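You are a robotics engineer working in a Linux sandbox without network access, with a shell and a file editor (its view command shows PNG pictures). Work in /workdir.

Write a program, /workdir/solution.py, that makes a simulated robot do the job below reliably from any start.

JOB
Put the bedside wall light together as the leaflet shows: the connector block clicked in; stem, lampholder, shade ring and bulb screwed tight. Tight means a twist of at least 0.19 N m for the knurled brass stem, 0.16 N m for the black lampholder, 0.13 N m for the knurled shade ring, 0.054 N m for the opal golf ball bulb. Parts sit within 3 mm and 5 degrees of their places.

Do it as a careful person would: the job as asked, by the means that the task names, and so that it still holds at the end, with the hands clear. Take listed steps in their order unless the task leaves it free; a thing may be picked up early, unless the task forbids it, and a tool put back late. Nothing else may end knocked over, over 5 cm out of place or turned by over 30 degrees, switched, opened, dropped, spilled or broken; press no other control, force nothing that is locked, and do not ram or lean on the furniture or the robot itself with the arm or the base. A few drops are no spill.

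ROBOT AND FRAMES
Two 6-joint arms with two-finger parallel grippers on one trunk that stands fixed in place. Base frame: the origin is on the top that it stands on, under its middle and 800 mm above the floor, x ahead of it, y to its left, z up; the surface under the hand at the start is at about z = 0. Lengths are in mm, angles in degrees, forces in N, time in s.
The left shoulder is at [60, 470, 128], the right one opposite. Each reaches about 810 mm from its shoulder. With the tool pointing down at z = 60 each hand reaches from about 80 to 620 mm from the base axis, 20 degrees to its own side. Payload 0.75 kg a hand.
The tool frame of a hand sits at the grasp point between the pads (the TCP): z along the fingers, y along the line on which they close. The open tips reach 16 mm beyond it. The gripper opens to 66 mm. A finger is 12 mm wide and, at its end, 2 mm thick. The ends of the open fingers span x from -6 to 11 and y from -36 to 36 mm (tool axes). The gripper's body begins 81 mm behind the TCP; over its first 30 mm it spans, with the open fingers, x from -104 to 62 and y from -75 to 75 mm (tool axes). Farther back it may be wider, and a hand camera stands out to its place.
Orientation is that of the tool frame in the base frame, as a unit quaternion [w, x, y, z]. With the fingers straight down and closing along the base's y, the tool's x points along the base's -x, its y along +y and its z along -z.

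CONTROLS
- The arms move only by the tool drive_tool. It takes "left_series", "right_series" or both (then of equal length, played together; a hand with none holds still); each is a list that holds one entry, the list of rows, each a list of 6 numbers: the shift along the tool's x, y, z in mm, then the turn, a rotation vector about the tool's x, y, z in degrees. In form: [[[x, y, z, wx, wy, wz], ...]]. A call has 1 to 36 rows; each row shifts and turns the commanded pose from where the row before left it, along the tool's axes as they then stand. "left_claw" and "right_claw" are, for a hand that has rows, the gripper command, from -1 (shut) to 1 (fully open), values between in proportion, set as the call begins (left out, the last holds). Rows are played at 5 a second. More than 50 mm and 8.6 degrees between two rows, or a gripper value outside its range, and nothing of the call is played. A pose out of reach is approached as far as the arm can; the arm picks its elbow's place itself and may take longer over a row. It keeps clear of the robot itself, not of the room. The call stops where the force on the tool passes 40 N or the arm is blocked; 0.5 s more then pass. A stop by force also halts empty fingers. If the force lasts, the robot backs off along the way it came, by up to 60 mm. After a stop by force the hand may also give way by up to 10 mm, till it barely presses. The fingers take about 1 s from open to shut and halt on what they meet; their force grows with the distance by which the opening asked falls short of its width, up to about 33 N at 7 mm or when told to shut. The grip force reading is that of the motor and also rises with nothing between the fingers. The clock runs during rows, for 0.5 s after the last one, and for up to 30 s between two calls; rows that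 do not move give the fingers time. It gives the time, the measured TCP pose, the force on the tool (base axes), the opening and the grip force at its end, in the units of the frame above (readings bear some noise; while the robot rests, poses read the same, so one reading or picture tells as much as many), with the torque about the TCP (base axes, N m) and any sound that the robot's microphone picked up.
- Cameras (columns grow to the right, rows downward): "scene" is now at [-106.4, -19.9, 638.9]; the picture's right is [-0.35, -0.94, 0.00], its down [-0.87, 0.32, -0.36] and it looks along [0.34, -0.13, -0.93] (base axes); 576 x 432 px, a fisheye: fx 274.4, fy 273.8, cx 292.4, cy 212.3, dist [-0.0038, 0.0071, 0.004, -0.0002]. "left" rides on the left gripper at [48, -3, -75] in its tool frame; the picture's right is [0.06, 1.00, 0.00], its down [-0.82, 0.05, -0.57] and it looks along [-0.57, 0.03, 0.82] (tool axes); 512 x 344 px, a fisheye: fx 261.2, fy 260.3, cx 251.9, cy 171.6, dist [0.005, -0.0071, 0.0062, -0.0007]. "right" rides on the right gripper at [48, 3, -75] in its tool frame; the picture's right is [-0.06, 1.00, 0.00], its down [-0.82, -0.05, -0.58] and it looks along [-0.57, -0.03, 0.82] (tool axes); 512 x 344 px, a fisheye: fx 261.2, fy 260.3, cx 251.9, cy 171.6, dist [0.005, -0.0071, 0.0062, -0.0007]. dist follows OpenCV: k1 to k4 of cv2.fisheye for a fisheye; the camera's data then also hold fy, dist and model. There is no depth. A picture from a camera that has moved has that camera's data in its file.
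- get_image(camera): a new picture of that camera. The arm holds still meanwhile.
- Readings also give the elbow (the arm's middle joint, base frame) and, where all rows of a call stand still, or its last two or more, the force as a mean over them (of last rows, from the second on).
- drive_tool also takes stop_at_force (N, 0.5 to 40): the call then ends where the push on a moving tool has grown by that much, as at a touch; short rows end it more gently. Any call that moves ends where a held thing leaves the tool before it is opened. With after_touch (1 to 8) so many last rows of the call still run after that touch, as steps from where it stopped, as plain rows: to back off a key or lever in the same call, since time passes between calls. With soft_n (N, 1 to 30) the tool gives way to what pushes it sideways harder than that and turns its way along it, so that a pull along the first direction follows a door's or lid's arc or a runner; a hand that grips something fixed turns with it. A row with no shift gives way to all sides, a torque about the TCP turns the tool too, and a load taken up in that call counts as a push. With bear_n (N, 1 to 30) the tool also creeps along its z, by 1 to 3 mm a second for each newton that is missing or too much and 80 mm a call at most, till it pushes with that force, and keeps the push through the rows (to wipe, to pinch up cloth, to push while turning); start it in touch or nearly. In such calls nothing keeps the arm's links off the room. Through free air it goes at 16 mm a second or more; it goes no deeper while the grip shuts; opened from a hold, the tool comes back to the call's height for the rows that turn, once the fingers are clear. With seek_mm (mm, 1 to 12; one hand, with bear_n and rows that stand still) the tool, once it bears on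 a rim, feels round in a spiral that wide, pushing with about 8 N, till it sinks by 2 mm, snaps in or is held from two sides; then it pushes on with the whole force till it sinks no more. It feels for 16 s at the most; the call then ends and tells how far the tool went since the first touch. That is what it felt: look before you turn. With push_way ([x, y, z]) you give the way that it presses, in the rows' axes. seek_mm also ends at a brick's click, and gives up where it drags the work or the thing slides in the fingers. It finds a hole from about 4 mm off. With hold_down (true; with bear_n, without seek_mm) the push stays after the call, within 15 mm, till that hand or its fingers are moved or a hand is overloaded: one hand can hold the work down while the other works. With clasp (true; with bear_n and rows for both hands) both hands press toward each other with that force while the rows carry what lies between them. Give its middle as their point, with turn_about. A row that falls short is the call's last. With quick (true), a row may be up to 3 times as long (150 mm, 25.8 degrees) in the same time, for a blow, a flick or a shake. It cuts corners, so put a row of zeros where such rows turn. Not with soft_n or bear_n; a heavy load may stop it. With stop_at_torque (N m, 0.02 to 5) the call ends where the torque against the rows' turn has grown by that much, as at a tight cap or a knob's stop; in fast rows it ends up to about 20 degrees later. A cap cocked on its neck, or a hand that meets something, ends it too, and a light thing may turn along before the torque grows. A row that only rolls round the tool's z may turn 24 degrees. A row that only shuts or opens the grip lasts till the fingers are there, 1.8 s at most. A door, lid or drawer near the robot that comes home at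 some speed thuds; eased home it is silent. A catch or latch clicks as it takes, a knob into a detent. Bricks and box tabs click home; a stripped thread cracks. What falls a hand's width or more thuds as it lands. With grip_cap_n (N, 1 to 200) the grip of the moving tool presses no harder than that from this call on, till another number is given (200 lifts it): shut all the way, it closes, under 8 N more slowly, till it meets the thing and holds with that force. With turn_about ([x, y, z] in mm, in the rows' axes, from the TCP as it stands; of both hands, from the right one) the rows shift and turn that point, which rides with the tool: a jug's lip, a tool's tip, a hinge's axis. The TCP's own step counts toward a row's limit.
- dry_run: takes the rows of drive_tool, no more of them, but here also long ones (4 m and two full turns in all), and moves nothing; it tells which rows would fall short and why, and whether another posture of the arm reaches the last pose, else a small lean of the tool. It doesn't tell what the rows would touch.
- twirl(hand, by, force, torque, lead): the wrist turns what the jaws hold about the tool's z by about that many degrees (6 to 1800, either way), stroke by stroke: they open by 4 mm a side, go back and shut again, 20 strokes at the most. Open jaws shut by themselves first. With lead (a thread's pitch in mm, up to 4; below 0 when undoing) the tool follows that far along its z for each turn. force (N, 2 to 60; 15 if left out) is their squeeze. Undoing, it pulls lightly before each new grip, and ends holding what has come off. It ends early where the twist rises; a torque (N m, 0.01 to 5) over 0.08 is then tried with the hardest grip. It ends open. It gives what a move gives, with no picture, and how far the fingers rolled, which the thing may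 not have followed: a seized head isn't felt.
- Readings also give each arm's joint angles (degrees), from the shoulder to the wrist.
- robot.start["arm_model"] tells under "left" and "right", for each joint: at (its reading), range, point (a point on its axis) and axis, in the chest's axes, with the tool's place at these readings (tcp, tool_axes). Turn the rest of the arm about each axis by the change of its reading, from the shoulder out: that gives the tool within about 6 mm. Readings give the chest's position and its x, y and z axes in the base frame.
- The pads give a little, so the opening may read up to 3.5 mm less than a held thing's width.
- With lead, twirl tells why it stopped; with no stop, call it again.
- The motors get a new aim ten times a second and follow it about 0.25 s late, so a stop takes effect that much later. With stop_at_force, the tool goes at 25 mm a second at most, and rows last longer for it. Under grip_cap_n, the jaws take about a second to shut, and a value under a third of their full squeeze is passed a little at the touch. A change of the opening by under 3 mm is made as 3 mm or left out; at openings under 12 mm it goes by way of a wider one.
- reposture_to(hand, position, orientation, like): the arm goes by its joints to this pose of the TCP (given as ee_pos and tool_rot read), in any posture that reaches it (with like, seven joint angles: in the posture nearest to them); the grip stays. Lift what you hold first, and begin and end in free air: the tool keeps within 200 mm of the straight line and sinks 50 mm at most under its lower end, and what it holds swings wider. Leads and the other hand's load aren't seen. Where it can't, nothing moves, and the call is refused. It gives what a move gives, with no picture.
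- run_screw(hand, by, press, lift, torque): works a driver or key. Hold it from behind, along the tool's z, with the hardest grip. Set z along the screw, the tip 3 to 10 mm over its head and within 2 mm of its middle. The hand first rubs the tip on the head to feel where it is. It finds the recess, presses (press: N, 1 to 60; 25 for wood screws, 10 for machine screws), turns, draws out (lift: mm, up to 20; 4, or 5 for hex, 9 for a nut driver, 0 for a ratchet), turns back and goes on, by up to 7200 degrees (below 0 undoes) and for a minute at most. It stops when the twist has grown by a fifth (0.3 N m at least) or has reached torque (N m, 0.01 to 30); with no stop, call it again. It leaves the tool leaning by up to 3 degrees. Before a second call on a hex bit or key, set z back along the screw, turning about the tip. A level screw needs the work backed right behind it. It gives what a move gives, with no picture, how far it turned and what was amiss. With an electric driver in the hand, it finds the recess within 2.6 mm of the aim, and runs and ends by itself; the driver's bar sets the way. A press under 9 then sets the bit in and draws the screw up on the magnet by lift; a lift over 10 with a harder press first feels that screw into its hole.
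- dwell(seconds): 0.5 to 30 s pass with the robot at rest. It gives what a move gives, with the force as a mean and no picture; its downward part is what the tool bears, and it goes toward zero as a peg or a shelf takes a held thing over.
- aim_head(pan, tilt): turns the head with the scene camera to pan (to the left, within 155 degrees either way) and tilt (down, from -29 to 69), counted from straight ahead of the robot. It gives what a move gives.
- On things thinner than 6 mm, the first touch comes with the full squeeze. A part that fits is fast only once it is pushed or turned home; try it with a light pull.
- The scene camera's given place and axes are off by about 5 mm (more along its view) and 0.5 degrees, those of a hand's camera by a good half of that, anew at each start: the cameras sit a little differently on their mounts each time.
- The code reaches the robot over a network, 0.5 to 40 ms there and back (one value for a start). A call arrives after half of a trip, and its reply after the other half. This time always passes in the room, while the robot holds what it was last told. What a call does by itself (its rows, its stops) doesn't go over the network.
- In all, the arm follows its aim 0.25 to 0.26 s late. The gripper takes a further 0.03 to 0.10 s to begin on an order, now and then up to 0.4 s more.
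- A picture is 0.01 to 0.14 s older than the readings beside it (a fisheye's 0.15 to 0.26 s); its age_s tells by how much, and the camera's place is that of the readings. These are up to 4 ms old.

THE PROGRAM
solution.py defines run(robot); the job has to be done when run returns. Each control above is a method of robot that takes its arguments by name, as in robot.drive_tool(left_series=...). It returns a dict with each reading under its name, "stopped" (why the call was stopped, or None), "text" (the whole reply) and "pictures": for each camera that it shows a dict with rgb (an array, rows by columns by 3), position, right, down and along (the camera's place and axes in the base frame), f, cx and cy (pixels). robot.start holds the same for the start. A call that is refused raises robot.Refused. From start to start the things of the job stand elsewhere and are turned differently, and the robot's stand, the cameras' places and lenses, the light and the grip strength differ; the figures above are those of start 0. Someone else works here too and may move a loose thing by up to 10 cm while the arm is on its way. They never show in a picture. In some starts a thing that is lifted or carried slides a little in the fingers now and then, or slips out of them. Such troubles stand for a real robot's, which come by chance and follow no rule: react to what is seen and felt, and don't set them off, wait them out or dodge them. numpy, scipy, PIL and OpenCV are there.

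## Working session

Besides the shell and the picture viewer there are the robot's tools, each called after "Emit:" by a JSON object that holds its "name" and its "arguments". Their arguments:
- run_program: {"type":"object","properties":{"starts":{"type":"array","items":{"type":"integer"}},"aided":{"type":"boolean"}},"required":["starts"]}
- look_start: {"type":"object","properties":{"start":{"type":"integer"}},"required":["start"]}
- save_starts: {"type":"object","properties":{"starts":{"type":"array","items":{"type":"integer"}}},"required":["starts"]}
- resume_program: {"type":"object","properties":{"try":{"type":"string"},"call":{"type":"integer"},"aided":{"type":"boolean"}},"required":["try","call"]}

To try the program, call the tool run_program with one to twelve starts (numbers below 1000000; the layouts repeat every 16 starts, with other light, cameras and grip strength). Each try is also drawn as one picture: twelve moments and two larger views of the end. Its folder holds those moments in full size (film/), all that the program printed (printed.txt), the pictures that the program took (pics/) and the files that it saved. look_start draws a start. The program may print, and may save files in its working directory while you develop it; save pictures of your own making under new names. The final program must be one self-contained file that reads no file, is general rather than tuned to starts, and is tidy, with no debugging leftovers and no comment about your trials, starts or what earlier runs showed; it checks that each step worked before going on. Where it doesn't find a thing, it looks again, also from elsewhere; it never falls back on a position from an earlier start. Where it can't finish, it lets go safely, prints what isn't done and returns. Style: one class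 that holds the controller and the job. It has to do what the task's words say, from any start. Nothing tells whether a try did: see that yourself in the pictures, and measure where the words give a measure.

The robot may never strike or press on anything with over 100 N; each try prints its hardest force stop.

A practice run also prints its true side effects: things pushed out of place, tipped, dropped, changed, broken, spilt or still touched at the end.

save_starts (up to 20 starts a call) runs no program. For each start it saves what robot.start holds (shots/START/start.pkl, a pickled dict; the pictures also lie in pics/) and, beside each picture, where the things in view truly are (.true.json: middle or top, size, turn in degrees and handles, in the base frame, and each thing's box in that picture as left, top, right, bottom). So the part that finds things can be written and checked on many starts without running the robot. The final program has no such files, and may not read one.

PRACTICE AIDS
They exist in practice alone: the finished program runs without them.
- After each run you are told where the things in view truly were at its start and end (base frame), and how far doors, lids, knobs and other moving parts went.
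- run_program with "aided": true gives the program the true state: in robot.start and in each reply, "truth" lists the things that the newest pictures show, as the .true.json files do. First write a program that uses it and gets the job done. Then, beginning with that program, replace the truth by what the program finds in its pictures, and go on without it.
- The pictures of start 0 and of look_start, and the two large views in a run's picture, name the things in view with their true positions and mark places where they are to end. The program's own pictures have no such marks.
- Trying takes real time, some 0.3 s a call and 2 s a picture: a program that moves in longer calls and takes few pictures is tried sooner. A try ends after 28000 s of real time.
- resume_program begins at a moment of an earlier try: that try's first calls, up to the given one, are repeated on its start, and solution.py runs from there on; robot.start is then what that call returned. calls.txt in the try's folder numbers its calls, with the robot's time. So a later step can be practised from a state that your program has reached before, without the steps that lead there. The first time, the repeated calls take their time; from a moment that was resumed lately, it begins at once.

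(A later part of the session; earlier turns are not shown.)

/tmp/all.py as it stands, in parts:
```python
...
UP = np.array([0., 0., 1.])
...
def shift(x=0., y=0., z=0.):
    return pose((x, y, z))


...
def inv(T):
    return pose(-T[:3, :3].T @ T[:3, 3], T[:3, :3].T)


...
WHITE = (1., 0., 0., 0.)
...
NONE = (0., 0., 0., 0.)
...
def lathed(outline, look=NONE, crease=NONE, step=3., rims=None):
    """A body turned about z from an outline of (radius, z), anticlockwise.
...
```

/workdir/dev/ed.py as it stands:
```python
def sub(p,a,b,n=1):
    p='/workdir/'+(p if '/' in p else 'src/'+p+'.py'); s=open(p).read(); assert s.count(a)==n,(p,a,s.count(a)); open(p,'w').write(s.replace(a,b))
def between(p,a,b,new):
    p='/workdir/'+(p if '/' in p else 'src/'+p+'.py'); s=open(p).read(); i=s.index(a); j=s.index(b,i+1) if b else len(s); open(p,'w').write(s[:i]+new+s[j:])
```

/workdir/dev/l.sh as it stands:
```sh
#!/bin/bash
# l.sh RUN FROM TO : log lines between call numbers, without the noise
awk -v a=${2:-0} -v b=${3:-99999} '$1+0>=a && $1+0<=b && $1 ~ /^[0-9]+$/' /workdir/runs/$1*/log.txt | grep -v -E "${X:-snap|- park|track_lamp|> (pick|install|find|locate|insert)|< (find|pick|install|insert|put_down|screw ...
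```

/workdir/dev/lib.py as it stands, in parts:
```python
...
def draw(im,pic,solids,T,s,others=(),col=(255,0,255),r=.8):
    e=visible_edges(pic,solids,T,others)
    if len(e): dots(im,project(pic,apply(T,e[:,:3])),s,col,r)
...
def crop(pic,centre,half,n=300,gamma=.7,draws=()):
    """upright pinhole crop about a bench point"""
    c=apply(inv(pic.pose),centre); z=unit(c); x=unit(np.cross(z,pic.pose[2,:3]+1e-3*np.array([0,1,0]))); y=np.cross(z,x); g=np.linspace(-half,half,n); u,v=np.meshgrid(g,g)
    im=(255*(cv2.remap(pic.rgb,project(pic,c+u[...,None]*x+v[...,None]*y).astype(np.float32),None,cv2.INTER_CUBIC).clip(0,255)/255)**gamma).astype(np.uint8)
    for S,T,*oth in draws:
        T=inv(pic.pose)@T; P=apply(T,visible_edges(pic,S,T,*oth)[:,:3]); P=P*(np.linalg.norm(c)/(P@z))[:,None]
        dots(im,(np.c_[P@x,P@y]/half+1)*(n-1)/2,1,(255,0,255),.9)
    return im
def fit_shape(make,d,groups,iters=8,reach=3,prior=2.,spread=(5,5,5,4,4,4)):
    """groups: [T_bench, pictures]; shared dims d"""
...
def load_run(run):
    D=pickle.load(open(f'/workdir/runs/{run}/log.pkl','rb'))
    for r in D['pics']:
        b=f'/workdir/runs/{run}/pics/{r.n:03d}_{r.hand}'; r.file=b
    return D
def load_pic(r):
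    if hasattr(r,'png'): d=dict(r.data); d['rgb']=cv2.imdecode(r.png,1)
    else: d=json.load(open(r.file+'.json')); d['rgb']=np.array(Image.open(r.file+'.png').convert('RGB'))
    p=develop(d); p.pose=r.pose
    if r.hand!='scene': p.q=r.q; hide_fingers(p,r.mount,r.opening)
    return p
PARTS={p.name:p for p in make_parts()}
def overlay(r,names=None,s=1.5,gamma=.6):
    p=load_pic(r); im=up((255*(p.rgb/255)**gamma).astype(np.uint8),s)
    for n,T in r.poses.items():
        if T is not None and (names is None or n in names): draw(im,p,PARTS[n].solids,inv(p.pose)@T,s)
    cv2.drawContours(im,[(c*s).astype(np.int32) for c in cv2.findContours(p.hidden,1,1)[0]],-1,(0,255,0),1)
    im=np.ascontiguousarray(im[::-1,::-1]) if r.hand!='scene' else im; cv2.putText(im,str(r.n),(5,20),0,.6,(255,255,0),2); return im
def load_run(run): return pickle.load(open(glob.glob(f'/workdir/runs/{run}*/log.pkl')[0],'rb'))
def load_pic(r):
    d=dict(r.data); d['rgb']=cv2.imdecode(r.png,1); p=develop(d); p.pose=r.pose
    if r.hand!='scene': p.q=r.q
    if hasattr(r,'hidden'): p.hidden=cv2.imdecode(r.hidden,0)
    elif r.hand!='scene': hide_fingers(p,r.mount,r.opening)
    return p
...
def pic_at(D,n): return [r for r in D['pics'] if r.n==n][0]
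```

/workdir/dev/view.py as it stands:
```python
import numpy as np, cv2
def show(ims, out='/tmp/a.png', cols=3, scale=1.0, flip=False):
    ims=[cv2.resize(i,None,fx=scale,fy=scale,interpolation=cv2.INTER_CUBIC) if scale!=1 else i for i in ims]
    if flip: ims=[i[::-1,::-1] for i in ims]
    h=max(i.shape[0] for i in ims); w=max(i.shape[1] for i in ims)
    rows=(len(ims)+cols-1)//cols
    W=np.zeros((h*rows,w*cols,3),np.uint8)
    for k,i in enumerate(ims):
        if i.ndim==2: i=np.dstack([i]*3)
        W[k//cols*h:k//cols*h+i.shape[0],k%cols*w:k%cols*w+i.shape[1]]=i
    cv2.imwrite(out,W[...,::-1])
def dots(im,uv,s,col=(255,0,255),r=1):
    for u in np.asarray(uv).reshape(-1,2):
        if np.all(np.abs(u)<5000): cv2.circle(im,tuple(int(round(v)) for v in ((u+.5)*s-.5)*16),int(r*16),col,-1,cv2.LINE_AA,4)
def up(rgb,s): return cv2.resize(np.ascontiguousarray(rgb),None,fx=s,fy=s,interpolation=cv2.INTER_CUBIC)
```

View /workdir/runs/022_start0/film.png

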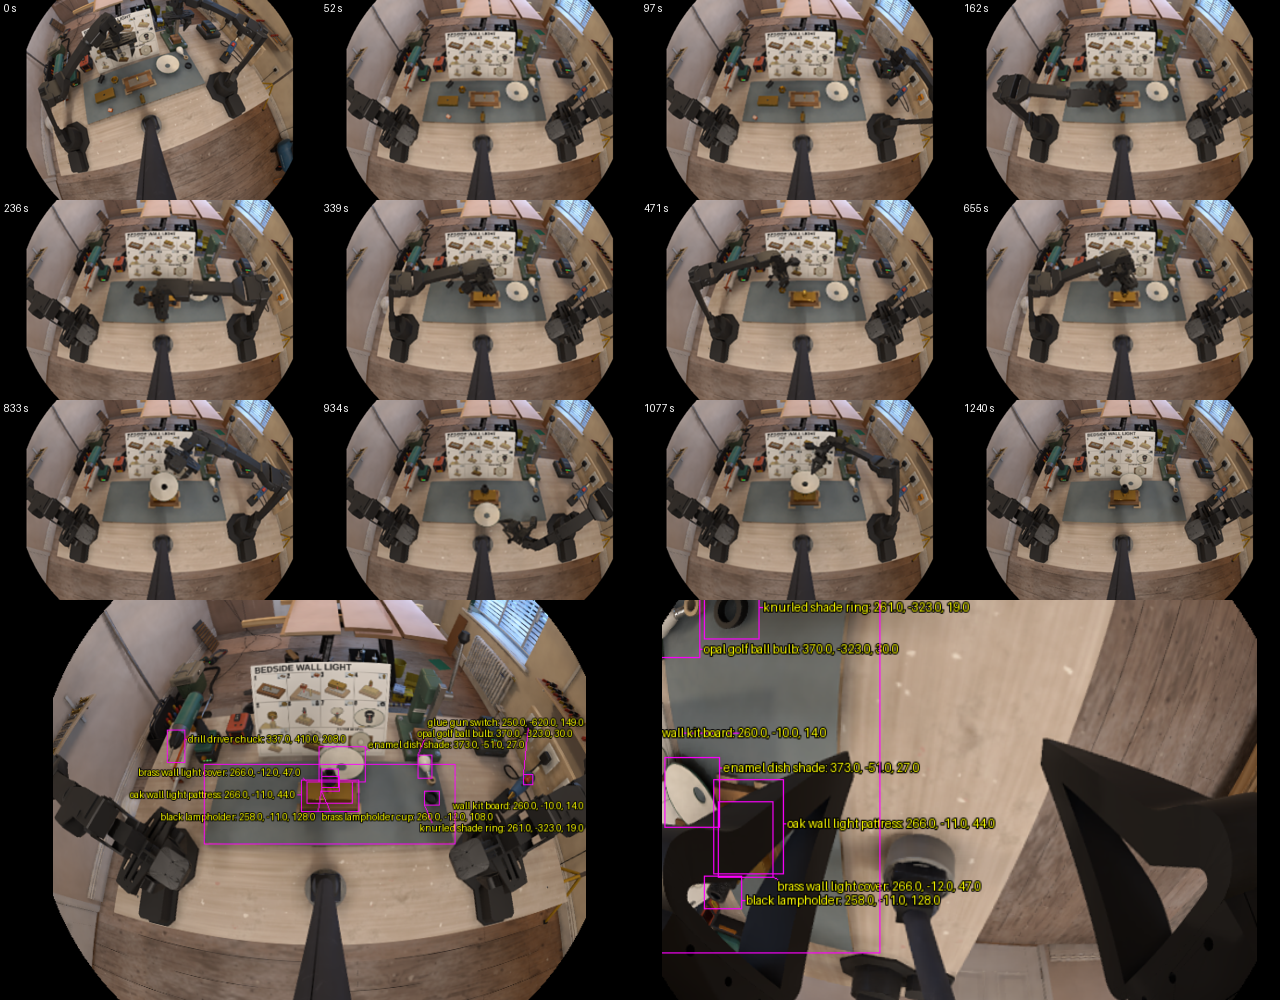

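```bash
cd /workdir; X="park|withdraw|release" dev/l.sh 022_start0 365 450 | head -70
```

```text
 365 741 > find_bench
 365 741 < find_bench <[266.5 -14.6 0.0] t0.0 h0> 
 365 741 - survey 
 365 741 > learn_arms
 365 741 < learn_arms 
 365 741 > fit connector block
 365 741 < fit 
 365 741 > fit brass cover
 365 741 < fit 
 365 741 > fit stem
 365 741 < fit 
 365 741 > fit cup
 365 741 < fit 
 365 741 > fit lampholder
 365 741 < fit 
 365 741 > fit shade
 365 741 == MARK find shade
 365 741 > find shade
 368 750 - survey 
 368 750 > locate shade [45.5 -195.7 24.1]
 370 756 . snap right [-3.1 -216.5 210.7] SIGHT sd [3.4 2.1] [6.5 -2.6] False
 372 761 . snap right [100.2 -200.8 212.7] sd [3.4 2.1] [6.5 -2.6] False
 372 761 < locate True shade: mine [46.0 -194.3 24.4] t0.0 ERR [1.0 0.7 -0.6] t0 y-90 
 372 761 < find 
 372 761 - choose_move move(right tilt 58 w 3 final True <[46.0 -194.3 12.2] t0.0 h150> -> <[0.0 0.0 120.0] t0.0 h-135>) 
 372 761 > track_lamp right
 374 764 . snap right [22.8 -75.8 199.8] SIGHT sd [3.3 1.9] [5.9 -4.1] True
 374 764 < track_lamp 
 374 764 > pick shade move(right tilt 58 w 3 final True <[46.0 -194.3 12.2] t0.0 h150> -> <[0.0 0.0 120.0] t0.0 h-135>)
 376 770 . snap right [-133.7 -143.8 99.4] sd [3.3 1.9] [5.9 -4.1] True
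 376 770 - confirm (<[44.0 -195.3 12.1] t0.8 h150>,2.1) [r [-50.4 -135.1 64.5] t58 r47 o66.0 F[0.6 -0.3 2.3] tw0.02] shade: mine [44.2 -195.2 24.3] t0.8 ERR [-0.8 -0.2 -0.7] t0 y-90 
 379 772 . snap right [-117.2 -154.4 86.8] sd [3.3 1.9] [5.9 -4.1] True
 379 772 - confirm (<[44.1 -195.0 12.0] t0.8 h150>,0.4) [r [-34.5 -146.2 51.2] t58 r47 o66.0 F[-0.6 8.7 -3.1] tw0.04] shade: mine [44.2 -194.9 24.2] t0.8 ERR [-0.8 0.1 -0.8] t0 y-90 
 383 780 - shut [r [-16.2 -155.7 40.5] t58 r49 o1.9 F[-2.1 -5.3 2.9] tw-0.11] 
 385 782 . snap right [-99.7 -163.4 104.2] sd [3.3 1.9] [5.9 -4.1] True
 385 782 - measure_held fit(0.57 of 90 x[4.8 1.1 9.4 -0.3 3.0 -0.1]) shade: mine [49.8 -199.3 46.4] t3.1 ERR [4.8 -4.3 -3.6] t4 y-89 grip <[4.9 -13.9 85.3] t121.7 h-92> 
 385 782 < pick 
 385 782 > install shade move(right tilt 58 w 3 final True <[46.0 -194.3 12.2] t0.0 h150> -> <[0.0 0.0 120.0] t0.0 h-135>)
 385 782 > insert right shade <[0.0 0.0 120.0] t0.0 h-135>
 387 788 . snap right [-66.4 -141.3 226.7] SIGHT sd [3.3 1.8] [5.3 -4.3] True
 387 788 - measure_held fit(0.58 of 91 x[-0.1 0.1 0.0 -0.2 -0.1 0.0]) shade: mine [0.8 -1.2 172.6] t0.3 ERR [5.8 2.8 -2.4] t3 y-12 grip <[4.7 -13.8 85.3] t121.4 h-92> 
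 387 788 - carry [r [-56.4 -57.2 193.4] t58 r-1 foot [0.8 -1.3 160.3] t0.3 o1.6 F[-0.4 1.5 1.2] tw0.01] 
 391 792 - hover [r [-56.2 -56.4 184.4] t59 r4 foot [0.6 -0.0 151.8] t0.1 o1.6 F[0.2 -5.8 0.3] tw-0.05] 
 392 794 - lower <[-0.7 0.9 145.8] t0.3 h-135> [r [-57.3 -55.9 178.3] t59 r6 foot [-0.7 0.9 145.8] t0.3 o1.6 F[-0.4 -0.1 3.9] tw-0.02] 
 392 794 < insert <[-0.7 0.9 120.0] t0.0 h-135> [r [-57.3 -55.9 178.3] t59 r6 foot [-0.7 0.9 145.8] t0.3 o1.6 F[-0.4 -0.1 3.9] tw-0.02] 
 393 799 - lower <[-2.2 3.8 125.6] t1.1 h-134> [r [-58.6 -53.6 157.1] t59 r17 foot [-2.2 3.8 125.6] t1.1 o4.0 F[-0.3 -1.7 6.6] tw0.01] 
 397 807 < install 
 397 807 == MARK inspect shade
 397 807 > inspect shade
 399 810 . snap right [-115.6 -102.6 256.9] sd [3.6 2.3] [5.3 -4.3] False
 401 815 . snap right [-75.4 13.2 317.4] sd [3.6 2.3] [5.3 -4.3] False
 401 815 fit shade <[0.0 0.0 120.0] t0.0 h0> -> <[-0.6 0.1 123.7] t3.2 h0> 0.03 of 275
 401 815 fit shade <[0.0 0.0 129.7] t0.0 h0> -> <[2.0 -0.6 130.8] t2.9 h-0> 0.06 of 257
 401 815 fit shade <[0.0 0.0 139.3] t0.0 h0> -> <[-0.4 -0.3 143.2] t16.7 h171> 0.47 of 263
 401 815 fit shade <[0.0 0.0 149.0] t0.0 h0> -> <[-0.4 -0.3 143.8] t16.2 h177> 0.48 of 267
 401 815 < inspect True shade: mine [-3.8 -0.1 155.6] t16.2 ERR [2.2 -2.1 1.6] t29 y-13 
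 401 815 - choose_move move(right tilt 58 w 3 final True <[-0.4 -0.3 143.8] t16.2 h177> -> <[0.0 0.0 120.0] t0.0 h-30>) 
 401 815 > track_lamp right
 403 818 . snap right [-34.8 -85.2 198.4] SIGHT sd [3.3 1.8] [4.9 -5.1] True
 403 818 < track_lamp 
 403 818 > pick shade move(right tilt 58 w 3 final True <[-0.4 -0.3 143.8] t16.2 h177> -> <[0.0 0.0 120.0] t0.0 h-30>)
 405 825 . snap right [16.3 -170.9 250.5] SIGHT sd [3.3 1.7] [5.2 -4.3] True
 405 825 XX confirm it has been moved [r [40.6 -94.9 209.4] t50 r-22 o65.7 F[-6.8 -4.9 -1.7] tw0.04]
 405 825 > recover move(right tilt 58 w 3 final True <[-0.4 -0.3 143.8] t16.2 h177> -> <[0.0 0.0 120.0] t0.0 h-30>)
 405 825 < recover 
 405 825 == MARK inspect shade
 405 825 > inspect shade
 407 829 . snap right [-113.6 -100.7 259.5] sd [3.3 1.7] [5.2 -4.3] True
 409 833 . snap right [50.6 -95.1 296.1] sd [3.3 1.7] [5.2 -4.3] True
 409 833 fit shade <[0.0 0.0 120.0] t0.0 h0> -> <[-0.7 0.9 119.9] t3.4 h0> 0.05 of 300
```

```bash
cd /workdir; sed -n 1,85p dev/lib.py | cut -c1-220; grep -n "^def " src/b_vision.py src/g_search.py src/a_geom.py | cut -c1-160
```

```text
import sys, pickle, glob, json, time
sys.path.insert(0,'/workdir/dev')
open('/tmp/all.py','w').write(''.join(open(f).read() for f in sorted(glob.glob('/workdir/src/[a-y]_*.py'))))
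exec(compile(open('/tmp/all.py').read(),'/tmp/all.py','exec'))
from view import *
np.set_printoptions(precision=2,suppress=True,linewidth=170)
def draw(im,pic,solids,T,s,others=(),col=(255,0,255),r=.8):
    e=visible_edges(pic,solids,T,others)
    if len(e): dots(im,project(pic,apply(T,e[:,:3])),s,col,r)
def qmat(q): return Rotation.from_quat([q[1],q[2],q[3],q[0]]).as_matrix()
def fit_dims(make,d,items,iters=6,spread=(10,10,10,4,4,4),reach=3,prior=3.,verbose=True,basis=None):
    """items: list of [pic,T,others]; T is refined in place within spread. make(d)->solids"""
    d=np.array(d,float); d0=d.copy(); n=len(d); spread=np.array(spread,float)
    for it in range(iters):
        S=make(d); H=np.eye(n)/prior**2; g=(d0-d)/prior**2; sh=[]
        Sd=[make(d+1e-3*k) for k in np.eye(n)]
        for item in items:
            pic,T,oth=item
            f=fit_edges([(pic,S,lambda x:T@twist(x),oth)],spread,reaches=(reach,2)); T=item[1]=T@twist(f.x); sh.append(f.share)
            eye=inv(T)[:3,3]; e=np.vstack([s.edges(eye) for s in S]); P=apply(T,e[:,:3])
            ok=shown(pic,project(pic,P))&in_sight(P,[(S,T)]+list(oth))
            E=[np.vstack([s.edges(eye) for s in SS]) for SS in Sd]
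            if any(len(x)!=len(e) for x in E) or ok.sum()<8: continue
            e=e[ok]; at,nn=marks(pic,move_edges(T,e)); o,c=find_edges(pic,at,nn,e[:,9:],reach)
            A=np.array([np.sum((project(pic,apply(T,x[ok,:3]))-at)*nn,1)*1e3 for x in E]+[np.sum((project(pic,apply(T@twist(x),e[:,:3]))-at)*nn,1)*100 for x in .01*np.eye(6)]).T
            w=c/(1+(o/(reach/2))**2)**2*(np.abs(A).max(1)<30); M=A.T@(A*w[:,None]); v=A.T@(w*o); K=M[:n,n:]@np.linalg.inv(M[n:,n:]+np.diag(spread**-2))
            H+=M[:n,:n]-K@M[n:,:n]; g+=v[:n]-K@v[n:]
        d=d+np.linalg.solve(H,g)
    if verbose: print(d,'sd',np.sqrt(np.diag(np.linalg.inv(H))),'share',np.mean(sh).round(2),np.min(sh).round(2))
    return d
def crop(pic,centre,half,n=300,gamma=.7,draws=()):
    """upright pinhole crop about a bench point"""
    c=apply(inv(pic.pose),centre); z=unit(c); x=unit(np.cross(z,pic.pose[2,:3]+1e-3*np.array([0,1,0]))); y=np.cross(z,x); g=np.linspace(-half,half,n); u,v=np.meshgrid(g,g)
    im=(255*(cv2.remap(pic.rgb,project(pic,c+u[...,None]*x+v[...,None]*y).astype(np.float32),None,cv2.INTER_CUBIC).clip(0,255)/255)**gamma).astype(np.uint8)
    for S,T,*oth in draws:
        T=inv(pic.pose)@T; P=apply(T,visible_edges(pic,S,T,*oth)[:,:3]); P=P*(np.linalg.norm(c)/(P@z))[:,None]
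        dots(im,(np.c_[P@x,P@y]/half+1)*(n-1)/2,1,(255,0,255),.9)
    return im
def fit_shape(make,d,groups,iters=8,reach=3,prior=2.,spread=(5,5,5,4,4,4)):
    """groups: [T_bench, pictures]; shared dims d"""
    d=np.array(d,float)+.013; d0=d.copy(); n=len(d); spread=np.array(spread,float)
    for it in range(iters):
        S=make(d); H=np.eye(n)/prior**2; g=(d0-d)/prior**2; sh=[]; Sd=[make(d+1e-3*k) for k in np.eye(n)]
        for item in groups:
            T0=item[0]
            f=fit_edges([(p,S,lambda x,p=p:inv(p.pose)@T0@twist(x),()) for p in item[1]],spread,reaches=(reach,2) if it else (8,6,4,3)); item[0]=T0@twist(f.x); sh.append(f.share)
            M=np.zeros((n+6,n+6)); v=np.zeros(n+6)
            for pic in item[1]:
                T=inv(pic.pose)@item[0]; eye=inv(T)[:3,3]; e=np.vstack([s.edges(eye) for s in S]); P=apply(T,e[:,:3])
                ok=shown(pic,project(pic,P))&in_sight(P,[(S,T)]); E=[np.vstack([s.edges(eye) for s in SS]) for SS in Sd]
                if any(len(x)!=len(e) for x in E) or ok.sum()<8: continue
                e=e[ok]; at,nn=marks(pic,move_edges(T,e)); o,c=find_edges(pic,at,nn,e[:,9:],reach)
                A=np.array([np.sum((project(pic,apply(T,x[ok,:3]))-at)*nn,1)*1e3 for x in E]+[np.sum((project(pic,apply(T@twist(x),e[:,:3]))-at)*nn,1)*100 for x in .01*np.eye(6)]).T
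                w=c/(1+(o/(reach/2))**2)**2*(np.abs(A).max(1)<30); M+=A.T@(A*w[:,None]); v+=A.T@(w*o)
            K=M[:n,n:]@np.linalg.inv(M[n:,n:]+np.diag(spread**-2)); H+=M[:n,:n]-K@M[n:,:n]; g+=v[:n]-K@v[n:]
        d=d+np.linalg.solve(H,g)
    print(d,'sd',np.sqrt(np.diag(np.linalg.inv(H))),'share',np.round(sh,2))
    for T,_ in groups: print('   at',T[:3,3],'tilt %.1f'%angle_between(T[:3,2],UP),'head %.0f'%heading(T[:3,2]))
    return d
from PIL import Image
def load_run(run):
    D=pickle.load(open(f'/workdir/runs/{run}/log.pkl','rb'))
    for r in D['pics']:
        b=f'/workdir/runs/{run}/pics/{r.n:03d}_{r.hand}'; r.file=b
    return D
def load_pic(r):
    if hasattr(r,'png'): d=dict(r.data); d['rgb']=cv2.imdecode(r.png,1)
    else: d=json.load(open(r.file+'.json')); d['rgb']=np.array(Image.open(r.file+'.png').convert('RGB'))
    p=develop(d); p.pose=r.pose
    if r.hand!='scene': p.q=r.q; hide_fingers(p,r.mount,r.opening)
    return p
PARTS={p.name:p for p in make_parts()}
def overlay(r,names=None,s=1.5,gamma=.6):
    p=load_pic(r); im=up((255*(p.rgb/255)**gamma).astype(np.uint8),s)
    for n,T in r.poses.items():
        if T is not None and (names is None or n in names): draw(im,p,PARTS[n].solids,inv(p.pose)@T,s)
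    cv2.drawContours(im,[(c*s).astype(np.int32) for c in cv2.findContours(p.hidden,1,1)[0]],-1,(0,255,0),1)
    im=np.ascontiguousarray(im[::-1,::-1]) if r.hand!='scene' else im; cv2.putText(im,str(r.n),(5,20),0,.6,(255,255,0),2); return im
def load_run(run): return pickle.load(open(glob.glob(f'/workdir/runs/{run}*/log.pkl')[0],'rb'))
def load_pic(r):
    d=dict(r.data); d['rgb']=cv2.imdecode(r.png,1); p=develop(d); p.pose=r.pose
    if r.hand!='scene': p.q=r.q
    if hasattr(r,'hidden'): p.hidden=cv2.imdecode(r.hidden,0)
    elif r.hand!='scene': hide_fingers(p,r.mount,r.opening)
    return p
src/b_vision.py:20:def edge_rows(points, tangents, outward, look):
src/b_vision.py:27:def move_edges(T, edges):
src/b_vision.py:32:def box(low, high, look=NONE, crease=NONE, step=4., fillet=0.):
src/b_vision.py:64:def lathed(outline, look=NONE, crease=NONE, step=3., rims=None):
src/b_vision.py:121:def in_sight(points, bodies):
src/b_vision.py:141:def develop(data):
src/b_vision.py:152:def stretch(picture, angle):
src/b_vision.py:157:def project(picture, points):
src/b_vision.py:165:def rays_of(picture, pixels):
src/b_vision.py:173:def sample(image, pixels):
src/b_vision.py:179:def shown(picture, pixels):
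src/b_vision.py:187:def marks(picture, edges):
src/b_vision.py:195:def profiles(image, at, normal, steps):
src/b_vision.py:201:def response(fall, look):
src/b_vision.py:205:def find_edges(picture, at, normal, look, reach):
src/b_vision.py:224:def visible_edges(picture, solids, T, others=()):
src/b_vision.py:231:def fit_edges(sights, spread, reaches=(8, 5, 3, 2, 2), x=None):
src/b_vision.py:263:def edge_scores(picture, edges, poses, blur=1.5):
src/g_search.py:8:def on_board(x, y, margin=0.):
src/g_search.py:12:def floor_pixels(picture, centre, half, spacing, height):
src/g_search.py:18:def cast(points, eye, centre, half, spacing, height):
src/g_search.py:28:def mat_tones(picture):
src/g_search.py:40:def tint_of(picture, colour):
src/g_search.py:47:def tint_view(picture, part, tint, known, *grid):
src/g_search.py:57:def patches(picture, part, tint, known, centre, half):
src/g_search.py:67:def slopes_of(image):
src/g_search.py:71:def poses_on(picture, part, tint, known, centre, ground, reach):
src/g_search.py:95:def fit_part(part, pictures, T, spread, others, reaches=(5, 3, 2, 2)):
src/g_search.py:108:def search(picture, part, known, others, grounds, near=None):
src/g_search.py:140:def find_pattress(picture):
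src/g_search.py:160:def clip_contrast(picture, side):
src/a_geom.py:14:def altered(record, **changes):
src/a_geom.py:18:def rot(vector):
src/a_geom.py:23:def rot_vector(matrix):
src/a_geom.py:27:def unit(v):
src/a_geom.py:32:def pose(p=(0, 0, 0), R=np.eye(3)):
src/a_geom.py:38:def shift(x=0., y=0., z=0.):
src/a_geom.py:42:def turn(x=0., y=0., z=0.):
src/a_geom.py:46:def twist(v):
src/a_geom.py:51:def untwist(T):
src/a_geom.py:55:def inv(T):
src/a_geom.py:59:def apply(T, points):
src/a_geom.py:63:def nearest_rotation(M):
src/a_geom.py:68:def wrap(angle, period=360.):
src/a_geom.py:72:def heading(v):
src/a_geom.py:76:def angle_between(a, b):
src/a_geom.py:80:def swing(a, b):
```

```bash
cd /workdir; cat src/b_vision.py
```

```text
# ------------------------------------------------------------------ solids

# How an edge shows: weights of the fall, from inside to outside, of the
# brightness, the redness and the yellowness, and of any step in brightness.
OAK = (0., 1.6, .6, 0.)
STEEL = (0., -1.6, -.6, 0.)
BRASS = (0., 0., 1., .25)
BLACK = (-1., 2., 0., 0.)
METAL = (0., .5, 0., .6)
HOLE = (0., 0., -1., .25)
WHITE = (1., 0., 0., 0.)
ORANGE = (0., 1., .4, 0.)
LEVER = (1., -1., 0., 0.)
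MAT = (-.4, -2., -1., 0.)
CREASE = (0., 0., 0., 1.)
NONE = (0., 0., 0., 0.)


def edge_rows(points, tangents, outward, look):
    """A row for each point of an edge: its place, tangent, outward direction and look."""
    rows = np.empty((len(points), 13))
    rows[:, :3], rows[:, 3:6], rows[:, 6:9], rows[:, 9:] = points, tangents, outward, look
    return rows


def move_edges(T, edges):
    R = T[:3, :3].T
    return np.hstack([edges[:, :3] @ R + T[:3, 3], edges[:, 3:6] @ R, edges[:, 6:9] @ R, edges[:, 9:]])


def box(low, high, look=NONE, crease=NONE, step=4., fillet=0.):
    """A box between two corners, its edges rounded by the fillet."""
    low, high = np.array(low, float), np.array(high, float)
    middle, half = (low + high) / 2, (high - low) / 2

    def distance(p):
        over = np.abs(p - middle) - half + fillet
        return np.linalg.norm(np.maximum(over, 0), axis=-1) + np.minimum(over.max(-1), 0) - fillet

    def contains(p):
        return np.all(np.abs(p - middle) < half - .15 - .35 * fillet, -1)

    def edges(eye):
        rows, axes, ends = [np.zeros((0, 13))], np.eye(3), {-1: low + fillet, 1: high - fillet}
        for (i, j, k), a, b in product(((0, 1, 2), (1, 2, 0), (2, 0, 1)), (-1, 1), (-1, 1)):
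            faces = int(a * (eye[j] - ends[a][j]) > 0) + int(b * (eye[k] - ends[b][k]) > 0)
            shows = (NONE, look, crease)[faces]
            if any(shows):
                run = np.linspace(ends[-1][i], ends[1][i], int(2 * (half[i] - fillet) / step + .01) + 2)
                foot, out = ends[a][j] * axes[j] + ends[b][k] * axes[k], a * axes[j] + b * axes[k]
                side = unit((eye - foot)[k] * axes[j] - (eye - foot)[j] * axes[k])
                foot = foot + fillet * (side * np.sign(side @ out) if faces == 1 else unit(out))
                rows.append(edge_rows(run[1:-1, None] * axes[i] + foot, axes[i], out, shows))
        return np.vstack(rows)

    def skin(spacing):
        grid = np.stack(np.meshgrid(*(np.linspace(a, b, int((b - a) / spacing) + 2) for a, b in zip(low, high))), -1)
        return grid[np.any((grid == low) | (grid == high), -1)]

    return Record(middle=middle, radius=np.linalg.norm(half), distance=distance, contains=contains, edges=edges, skin=skin)


def lathed(outline, look=NONE, crease=NONE, step=3., rims=None):
    """A body turned about z from an outline of (radius, z), anticlockwise.

    rims may give a corner of the outline its own looks, as an outer edge and as a crease.
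    """
    outline = np.array(outline, float)
    sides = np.roll(outline, -1, 0) - outline
    normals = unit(sides)[:, ::-1] * (1, -1)
    low, (width, top) = outline[:, 1].min(), outline.max(0)
    grid = np.zeros((int(10 * (top - low)) + 11, int(10 * width) + 6), np.uint8)
    cv2.fillPoly(grid, [np.rint(10 * (outline - (0, low - .5))).astype(np.int32)], 1)
    grid = cv2.erode(grid, np.ones((5, 5), np.uint8)) > 0

    def distance(p):
        flat = np.stack([np.hypot(p[..., 0], p[..., 1]), p[..., 2]], -1)[..., None, :] - outline
        run = np.clip(np.sum(flat * sides, -1) / np.sum(sides ** 2, -1), 0, 1)
        return np.linalg.norm(flat - run[..., None] * sides, axis=-1).min(-1) * np.where(contains(p), -1, 1)

    def contains(p):
        row = np.clip(10 * (p[..., 2] - low + .5), 0, grid.shape[0] - 1).astype(int)
        column = np.minimum(10 * np.hypot(p[..., 0], p[..., 1]), grid.shape[1] - 1).astype(int)
        return grid[row, column]

    def edges(eye):
        rows = []
        away, bearing = np.hypot(eye[0], eye[1]) + 1e-6, np.arctan2(eye[1], eye[0])
        for i, (r, z) in enumerate(outline):
            n0, n1, side = normals[i - 1], normals[i], sides[i]
            if r > 0:
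                a = np.linspace(0, 2 * np.pi, max(12, int(2 * np.pi * r / step)), endpoint=False)
                out = np.c_[np.cos(a), np.sin(a), 0 * a]
                faces = sum((n[0] * (out @ eye - r) + n[1] * (eye[2] - z) > 0).astype(int) for n in (n0, n1))
                convex, n = n0[0] * n1[1] - n0[1] * n1[0] > 0, n0 + n1
                looks = (rims or {}).get(i, (look if convex else NONE, crease if n0 @ n1 < .8 else NONE))
                rows.append(edge_rows(r * out + z * UP, out[:, [1, 0, 2]] * (-1, 1, 0), n[0] * out + n[1] * UP,
                                      np.array((NONE,) + looks)[faces]))
            cosine = (r - n1[1] / n1[0] * (eye[2] - z)) / away if n1[0] > .1 else 2
            for way in (-1, 1) if abs(cosine) < 1 else ():
                a = bearing + way * np.arccos(cosine)
                frame = np.array([[np.cos(a), np.sin(a), 0], UP])
                run = np.linspace(0, 1, int(np.linalg.norm(side) / step + .01) + 2)[1:-1, None]
                rows.append(edge_rows((outline[i] + run * side) @ frame, unit(side) @ frame, n1 @ frame, look))
        rows = np.vstack(rows)
        rows = rows[np.any(rows[:, 9:], 1)]
        beside = rows[:, :3] + .8 * unit(rows[:, 6:9])
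        behind = beside[:, None] + unit(beside - eye)[:, None] * np.arange(1, 45, 1.5)[:, None]
        return rows[~(np.all(rows[:, 9:] == look, 1) & contains(behind).any(1))]

    def skin(spacing):
        return np.array([(r * np.cos(a), r * np.sin(a), z) for corner, side in zip(outline, sides)
                         for r, z in np.linspace(corner, corner + side, int(np.linalg.norm(side) / spacing) + 1, False)
                         for a in np.linspace(0, 2 * np.pi, 4 * int(1.6 * r / spacing) + 4, False)])

    return Record(middle=np.array([0, 0, (low + top) / 2]), radius=np.hypot(width, (top - low) / 2),
                  distance=distance, contains=contains, edges=edges, skin=skin)


def in_sight(points, bodies):
    """Which points the camera sees past the bodies, each given as (solids, pose in the camera's frame)."""
    seen = np.ones(len(points), bool)
    rays, far = unit(points), np.linalg.norm(points, axis=1)
    spread = np.linspace(0, 1, 70) ** 1.5
    for solids, T in bodies:
        for solid in solids:
            middle = apply(T, solid.middle)
            closest = rays @ middle
            half = np.sqrt(np.clip(solid.radius ** 2 - middle @ middle + closest ** 2, 0, None))
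            near, end = np.maximum(closest - half, 0), np.minimum(closest + half, far - .5)
            test = np.flatnonzero(seen & (end > near))
            if len(test):
                depth = end[test, None] - spread * (end - near)[test, None]
                seen[test] = ~solid.contains(apply(inv(T), rays[test, None] * depth[..., None])).any(1)
    return seen


# ---------------------------------------------------------------- pictures

def develop(data):
    """A fisheye picture with its lens, split into brightness, redness and yellowness."""
    axes = np.array([data['right'], data['down'], data['along']], float).T
    rgb = cv2.GaussianBlur(data['rgb'].astype(np.float32), (0, 0), .6)
    r, g, b = cv2.split(np.log(cv2.GaussianBlur(rgb, (0, 0), .5) + 10))
    return Record(focal=np.array([data['f'], data['fy']]), centre=np.array([data['cx'], data['cy']]),
                  dist=np.array(data['dist']), given=pose(data['position'], nearest_rotation(axes)),
                  rgb=rgb, tones=np.dstack([(r + g + b) / 3, r - g, g - b]),
                  size=np.array(r.shape[::-1]), hidden=np.zeros(r.shape, np.uint8))


def stretch(picture, angle):
    a, k = angle * angle, picture.dist
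    return 1 + a * (k[0] + a * (k[1] + a * (k[2] + a * k[3])))


def project(picture, points):
    """Pixels of points that are given in the camera's frame."""
    radius = np.hypot(points[..., 0], points[..., 1]) + 1e-9
    angle = np.minimum(np.arctan2(radius, points[..., 2]), 1.6)
    scale = angle * stretch(picture, angle) / radius
    return points[..., :2] * scale[..., None] * picture.focal + picture.centre


def rays_of(picture, pixels):
    m = (np.asarray(pixels, float) - picture.centre) / picture.focal
    angle = radius = np.hypot(m[..., 0], m[..., 1]) + 1e-9
    for _ in range(5):
        angle = radius / stretch(picture, angle)
    return np.concatenate([m * (np.sin(angle) / radius)[..., None], np.cos(angle)[..., None]], -1)


def sample(image, pixels):
    grid = pixels.reshape(len(pixels), -1, 2).astype(np.float32)
    values = cv2.remap(image, grid, None, cv2.INTER_LINEAR, borderMode=cv2.BORDER_REPLICATE)
    return values.reshape(pixels.shape[:-1] + image.shape[2:])


def shown(picture, pixels):
    """Which pixels lie in the picture and are not hidden by the robot."""
    inside = np.all((pixels > 3) & (pixels < picture.size - 4), -1)
    inside &= np.linalg.norm((pixels - picture.centre) / picture.focal, axis=-1) < 1.03
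    at = np.clip(np.rint(pixels).astype(int), 0, picture.size - 1)
    return inside & (picture.hidden[at[..., 1], at[..., 0]] == 0)


def marks(picture, edges):
    """Pixels and outward normals of edges that are given in the camera's frame."""
    at = project(picture, edges[:, :3])
    normal = unit(project(picture, edges[:, :3] + .1 * edges[:, 3:6]) - at)[:, ::-1] * (1, -1)
    outward = project(picture, edges[:, :3] + .1 * edges[:, 6:9]) - at
    return at, normal * np.where(np.sum(normal * outward, 1) < 0, -1, 1)[:, None]


def profiles(image, at, normal, steps):
    along = normal[:, ::-1] * (1, -1)
    line = at[:, None] + steps[None, :, None] * normal[:, None]
    return sum(sample(image, line + side * along[:, None]) for side in (-1.3, 0, 1.3)) / 3


def response(fall, look):
    return np.sum(fall * look[..., :3], -1) + np.abs(fall[..., 0]) * look[..., 3]


def find_edges(picture, at, normal, look, reach):
    """How far along each normal its edge lies, and how clearly it shows."""
    steps = np.arange(-reach - 1.5, reach + 1.75, .5)
    tones = profiles(picture.tones, at, normal, steps)
    strength = response(tones[:, :-4] - tones[:, 4:], look[:, None])
    steps, before, here, after = steps[3:-3], strength[:, :-2], strength[:, 1:-1], strength[:, 2:]
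    peaks = np.where((here >= before) & (here > after), here, 0)
    best = np.argmax(np.sqrt(np.clip(peaks, 0, .5)) * np.exp(-.5 * (steps / reach) ** 2), 1)
    pick = np.arange(len(at)), best
    bend = np.minimum(before[pick] - 2 * here[pick] + after[pick], -1e-6)
    offset = steps[best] + np.clip(.25 * (before[pick] - after[pick]) / bend, -.5, .5)
    steps = np.arange(-2.5, 2.75, .5)
    colours = profiles(picture.rgb, at + offset[:, None] * normal, normal, steps)
    slope = np.sum(np.diff(colours, axis=1) * unit(colours[:, -1] - colours[:, 0])[:, None], -1)
    slope = np.clip(slope, 0, None) ** 2 + 1e-6
    offset += np.clip(slope @ (steps[1:] - .25) / slope.sum(1), -1, 1)
    return offset, np.clip((peaks[pick] - .03) / .12, 0, 1)


def visible_edges(picture, solids, T, others=()):
    """The edges of a body that show in the picture, in the body's frame; T is its pose in the camera's."""
    edges = np.vstack([solid.edges(inv(T)[:3, 3]) for solid in solids])
    edges = edges[shown(picture, project(picture, apply(T, edges[:, :3])))]
    return edges[in_sight(apply(T, edges[:, :3]), [(solids, T)] + list(others))]


def fit_edges(sights, spread, reaches=(8, 5, 3, 2, 2), x=None):
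    """Fits bodies to the edges in pictures.

    A sight is (picture, solids, place, others): place(x) is the pose of the solids in the
    camera's frame and others are the bodies that may hide them.  The unknowns x are
    expected near zero, within spread.  Support counts the points that lie on an edge.
    """
    spread = np.asarray(spread, float)
    x = np.zeros(len(spread)) if x is None else np.array(x, float)
    for reach in reaches:
        slopes, offsets, weights = [np.zeros((0, len(x)))], [np.zeros(0)], [np.zeros(0)]
        for picture, solids, place, others in sights:
            T = place(x)
            edges = visible_edges(picture, solids, T, others)
            if len(edges):
                at, normal = marks(picture, move_edges(T, edges))
                offset, clear = find_edges(picture, at, normal, edges[:, 9:], reach)
                nudged = np.array([apply(place(x + d), edges[:, :3]) for d in .01 * np.eye(len(x))])
                slopes.append(100 * np.sum((project(picture, nudged) - at) * normal, -1).T)
                offsets.append(offset)
                weights.append(clear)
        A, b, clear = np.vstack(slopes), np.concatenate(offsets), np.concatenate(weights)
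        step = np.zeros(len(x))
        for width in reach * np.array([1., .7, .5, .4, .4, .4]):
            w = clear / (1 + ((b - A @ step) / width) ** 2) ** 2
            evidence = A.T @ (A * w[:, None])
            step = np.linalg.solve(evidence + np.diag(spread ** -2.), A.T @ (w * b) - x / spread ** 2)
        x = x + step
    support = np.sum(clear * np.exp(-.5 * ((b - A @ step) / .8) ** 2))
    return Record(x=x, evidence=evidence, support=support, count=len(b), share=support / max(len(b), 1))


def edge_scores(picture, edges, poses, blur=1.5):
    """How well a body's edges lie on the picture's at each of several poses close to each other."""
    normal = marks(picture, move_edges(poses[len(poses) // 2], edges))[1]
    at = project(picture, np.einsum('kij,nj->kni', poses[:, :3, :3], edges[:, :3]) + poses[:, None, :3, 3])
    tones = cv2.GaussianBlur(picture.tones, (0, 0), blur)
    fall = sample(tones, at - 1.5 * blur * normal) - sample(tones, at + 1.5 * blur * normal)
    return np.mean(np.tanh(response(fall, edges[:, 9:]) / .3) * shown(picture, at), 1)
```

```bash
cd /workdir; sed -n 95,106p src/g_search.py; cat > /tmp/t.py <<'E'
exec(open('dev/lib.py').read())
D=load_run('022_start0')
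show([overlay(pic_at(D,n),['shade'],1.2,1.) for n in (379,385,387,401)],2)
E
python3 /tmp/t.py
```

```text
def fit_part(part, pictures, T, spread, others, reaches=(5, 3, 2, 2)):
    """Fits a part's pose, which is near T, to pictures; others are the bodies that may hide it."""
    def sight(i, picture):
        view, slip = inv(picture.pose), slice(6 + 3 * i, 9 + 3 * i)
        return (picture, part.solids, lambda x: view @ shift(*x[slip]) @ nudged(part, T, x),
                [(solids, view @ place) for solids, place in others])

    slips = [.4] * 3 * len(pictures) if len(pictures) > 1 else []
    fit = fit_edges([sight(*numbered) for numbered in enumerate(pictures)], np.r_[spread, slips], reaches)
    fit.pose = nudged(part, T, fit.x)
    return fit
Traceback (most recent call last):
  File "/tmp/t.py", line 3, in <module>
    show([overlay(pic_at(D,n),['shade'],1.2,1.) for n in (379,385,387,401)],2)
    ~~~~^^^^^^^^^^^^^^^^^^^^^^^^^^^^^^^^^^^^^^^^^^^^^^^^^^^^^^^^^^^^^^^^^^^^^^
  File "/workdir/dev/view.py", line 11, in show
    cv2.imwrite(out,W[...,::-1])
    ~~~~~~~~~~~^^^^^^^^^^^^^^^^^
cv2.error: OpenCV(4.12.0) :-1: error: (-5:Bad argument) in function 'imwrite'
> Overload resolution failed:
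>  - Expected 'filename' to be a str or path-like object
>  - Expected 'filename' to be a str or path-like object
```

View /tmp/a.png

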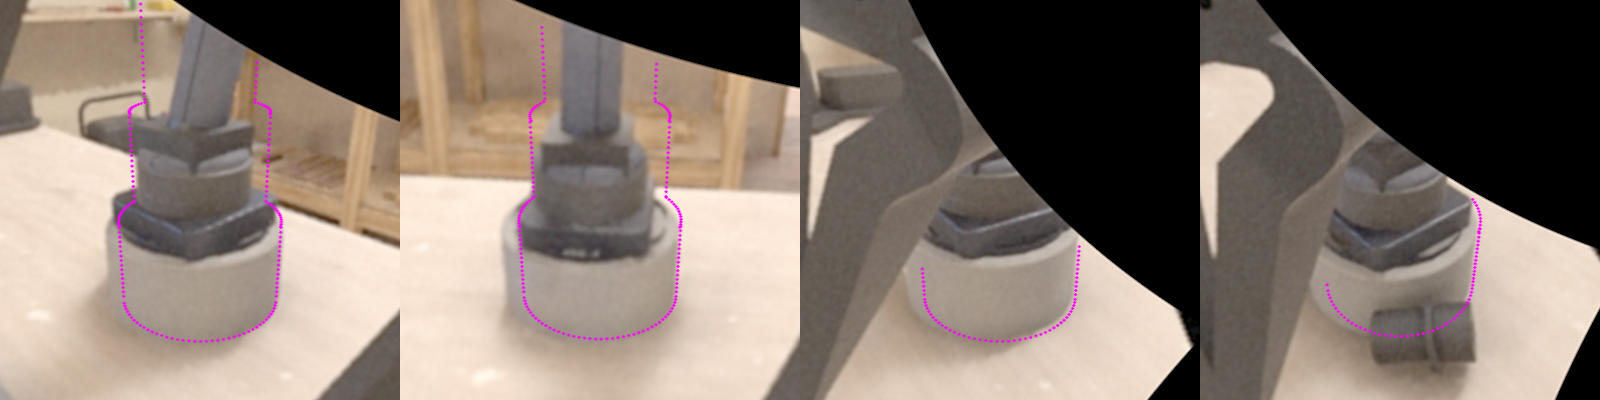

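```bash
cd /workdir; sed -i 's/(379,385,387,401)\],2)/(379,385,387,401)],cols=2)/' /tmp/t.py; python3 /tmp/t.py
```

```text
(no output)
```

View /tmp/a.png

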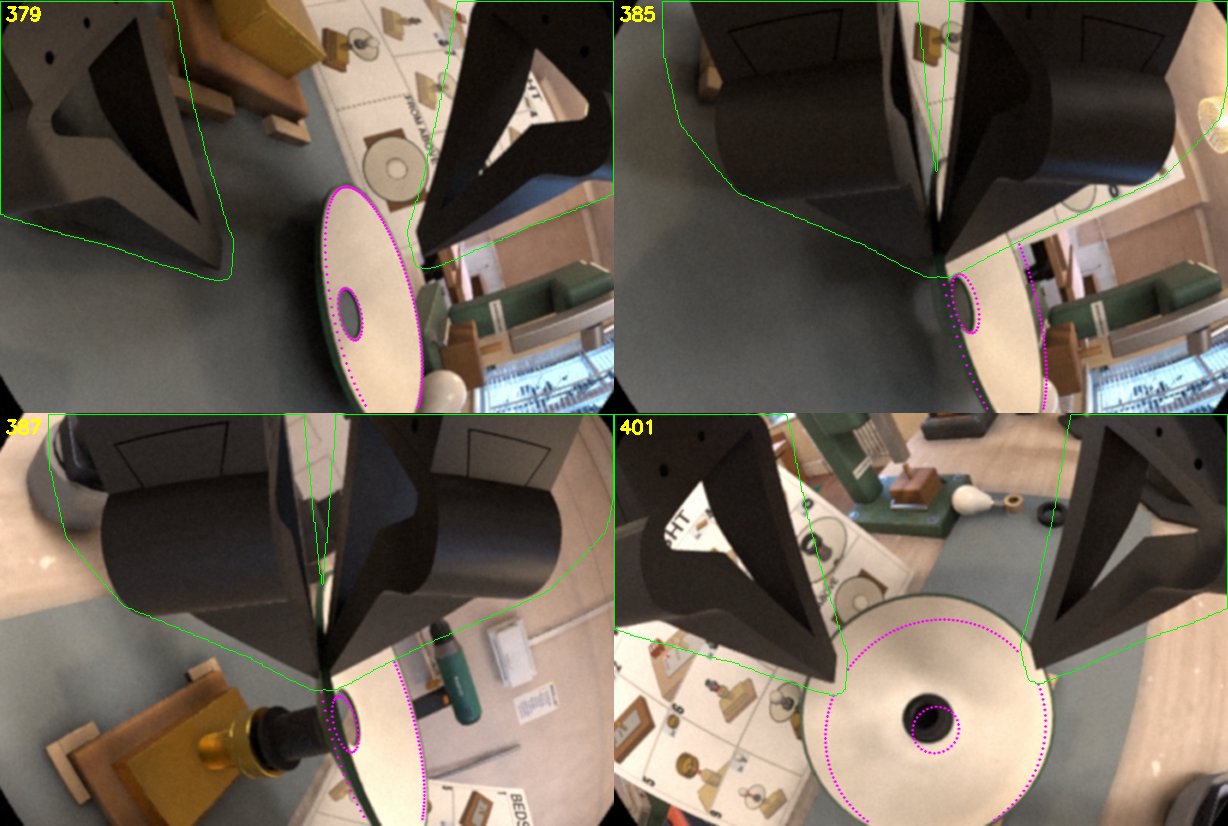

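```bash
cd /workdir; cat > /tmp/t.py <<'E'
exec(open('dev/lib.py').read())
D=load_run('022_start0'); S=PARTS['shade'].solids
ims=[]
for n in (376,379,385,387):
    r=pic_at(D,n); p=load_pic(r); T=r.poses['shade']
    if n<380: T=shift(45,-195,12)
    im=up(p.rgb.astype(np.uint8),3)
    if n<380: draw(im,p,S,inv(p.pose)@T,3)
    ims.append(np.ascontiguousarray(im[::-1,::-1][400:1032,740:1140]))
show(ims,cols=4)
E
python3 /tmp/t.py
```

```text
(no output)
```

View /tmp/a.png

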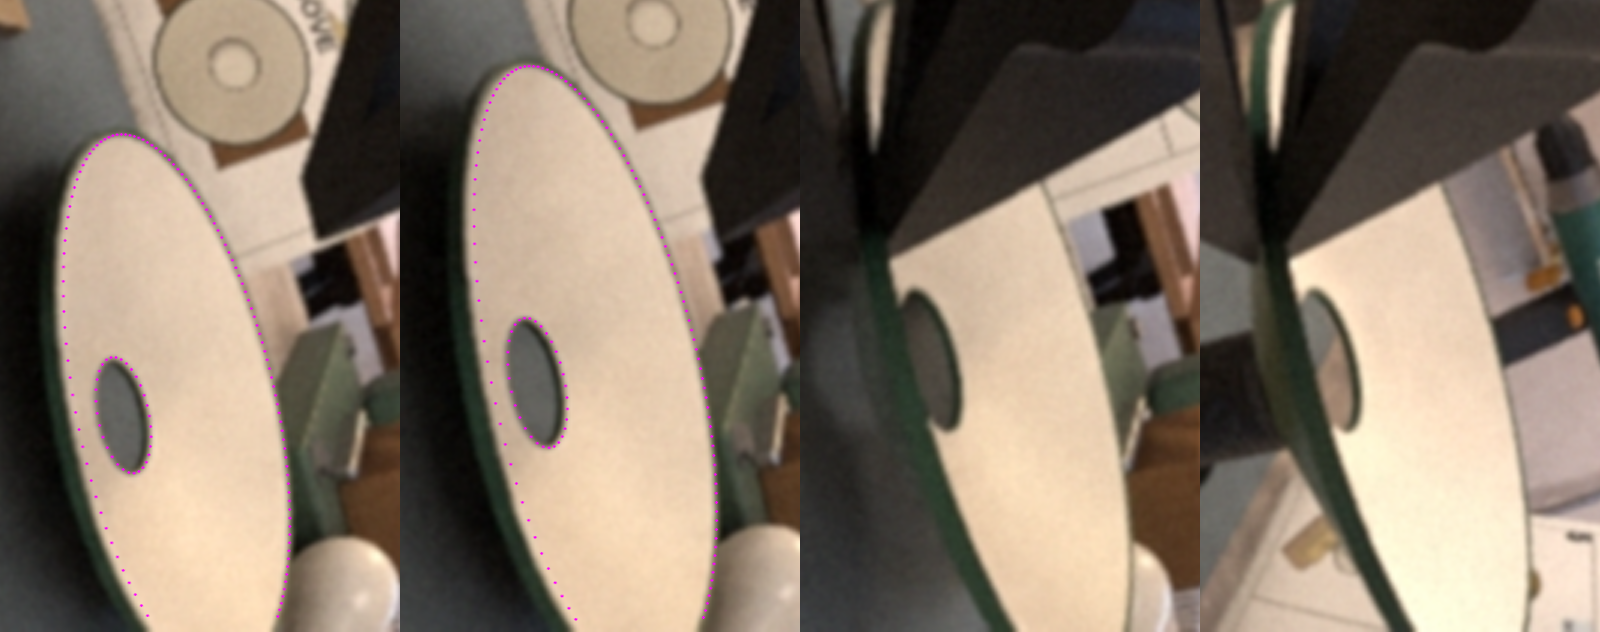

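```bash
cd /workdir; python3 - <<'E'
exec(open('dev/ed.py').read())
sub('b_vision',"""                convex, n = n0[0] * n1[1] - n0[1] * n1[0] > 0, n0 + n1
""","""                convex = n0[0] * n1[1] - n0[1] * n1[0] > 0
                n = np.where(faces[:, None] == 2, (n0 + n1)[::-1] * (1, -1), n0 + n1)
""")
sub('b_vision',"n[0] * out + n[1] * UP,\n","n[:, :1] * out + n[:, 1:] * UP,\n")
sub('b_vision',"""as an outer edge and as a crease.
""","""as an outer edge and as a crease;
    a crease's outside is the side that comes first in the outline.
""")
E
cat > /tmp/t.py <<'E'
exec(open('dev/lib.py').read())
D=load_run('022_start0')
DARK=(-1.,0,0,0)
def make(d): return [lathed([(d[4],0),(24,0),(70,22.6),(d[0],d[1]),(d[2],d[3]),(24,2),(d[4],d[5])],rims={3:(NONE,WHITE),4:(WHITE,NONE),6:(WHITE,DARK)})]
groups=[[shift(45,-195,12),[load_pic(pic_at(D,n)) for n in (370,372,376,379)]]]
for run in ('021_start1','021_start5','021_start8'):
    E=load_run(run); n0=[k for k,v in E['marks'].items() if v['tag']=='find shade'][0]
    groups.append([shift(45,-195,12),[load_pic(r) for r in E['pics'] if r.n>n0 and r.hand!='scene'][:4]])
d=fit_shape(make,[69.2,23.6,68.3,24.6,15.4,2],groups,spread=(2,2,.1,.1,.1,1),prior=1.)
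r=pic_at(D,379); p=load_pic(r); im=up(p.rgb.astype(np.uint8),3); draw(im,p,make(d),inv(p.pose)@groups[0][0],3)
ims=[np.ascontiguousarray(im[::-1,::-1][400:1032,740:1140])]
for n in (370,):
    r=pic_at(D,n); p=load_pic(r); ims.append(crop(p,np.array([45,-195,30]),80,632,1.,[(make(d),groups[0][0])]))
show(ims,cols=2)
E
python3 /tmp/t.py
```

```text
[67.66 22.8  68.21 24.85 15.41  2.37] sd [0.32 0.26 0.04 0.09 0.04 0.13] share [0.82 0.93 0.95 0.81]
   at [  46.   -194.43   11.2 ] tilt 0.5 head 35
   at [  44.52 -195.2    11.35] tilt 0.1 head -44
   at [  44.49 -196.15   11.15] tilt 0.3 head 8
   at [  45.59 -195.02   11.51] tilt 0.0 head -153
```

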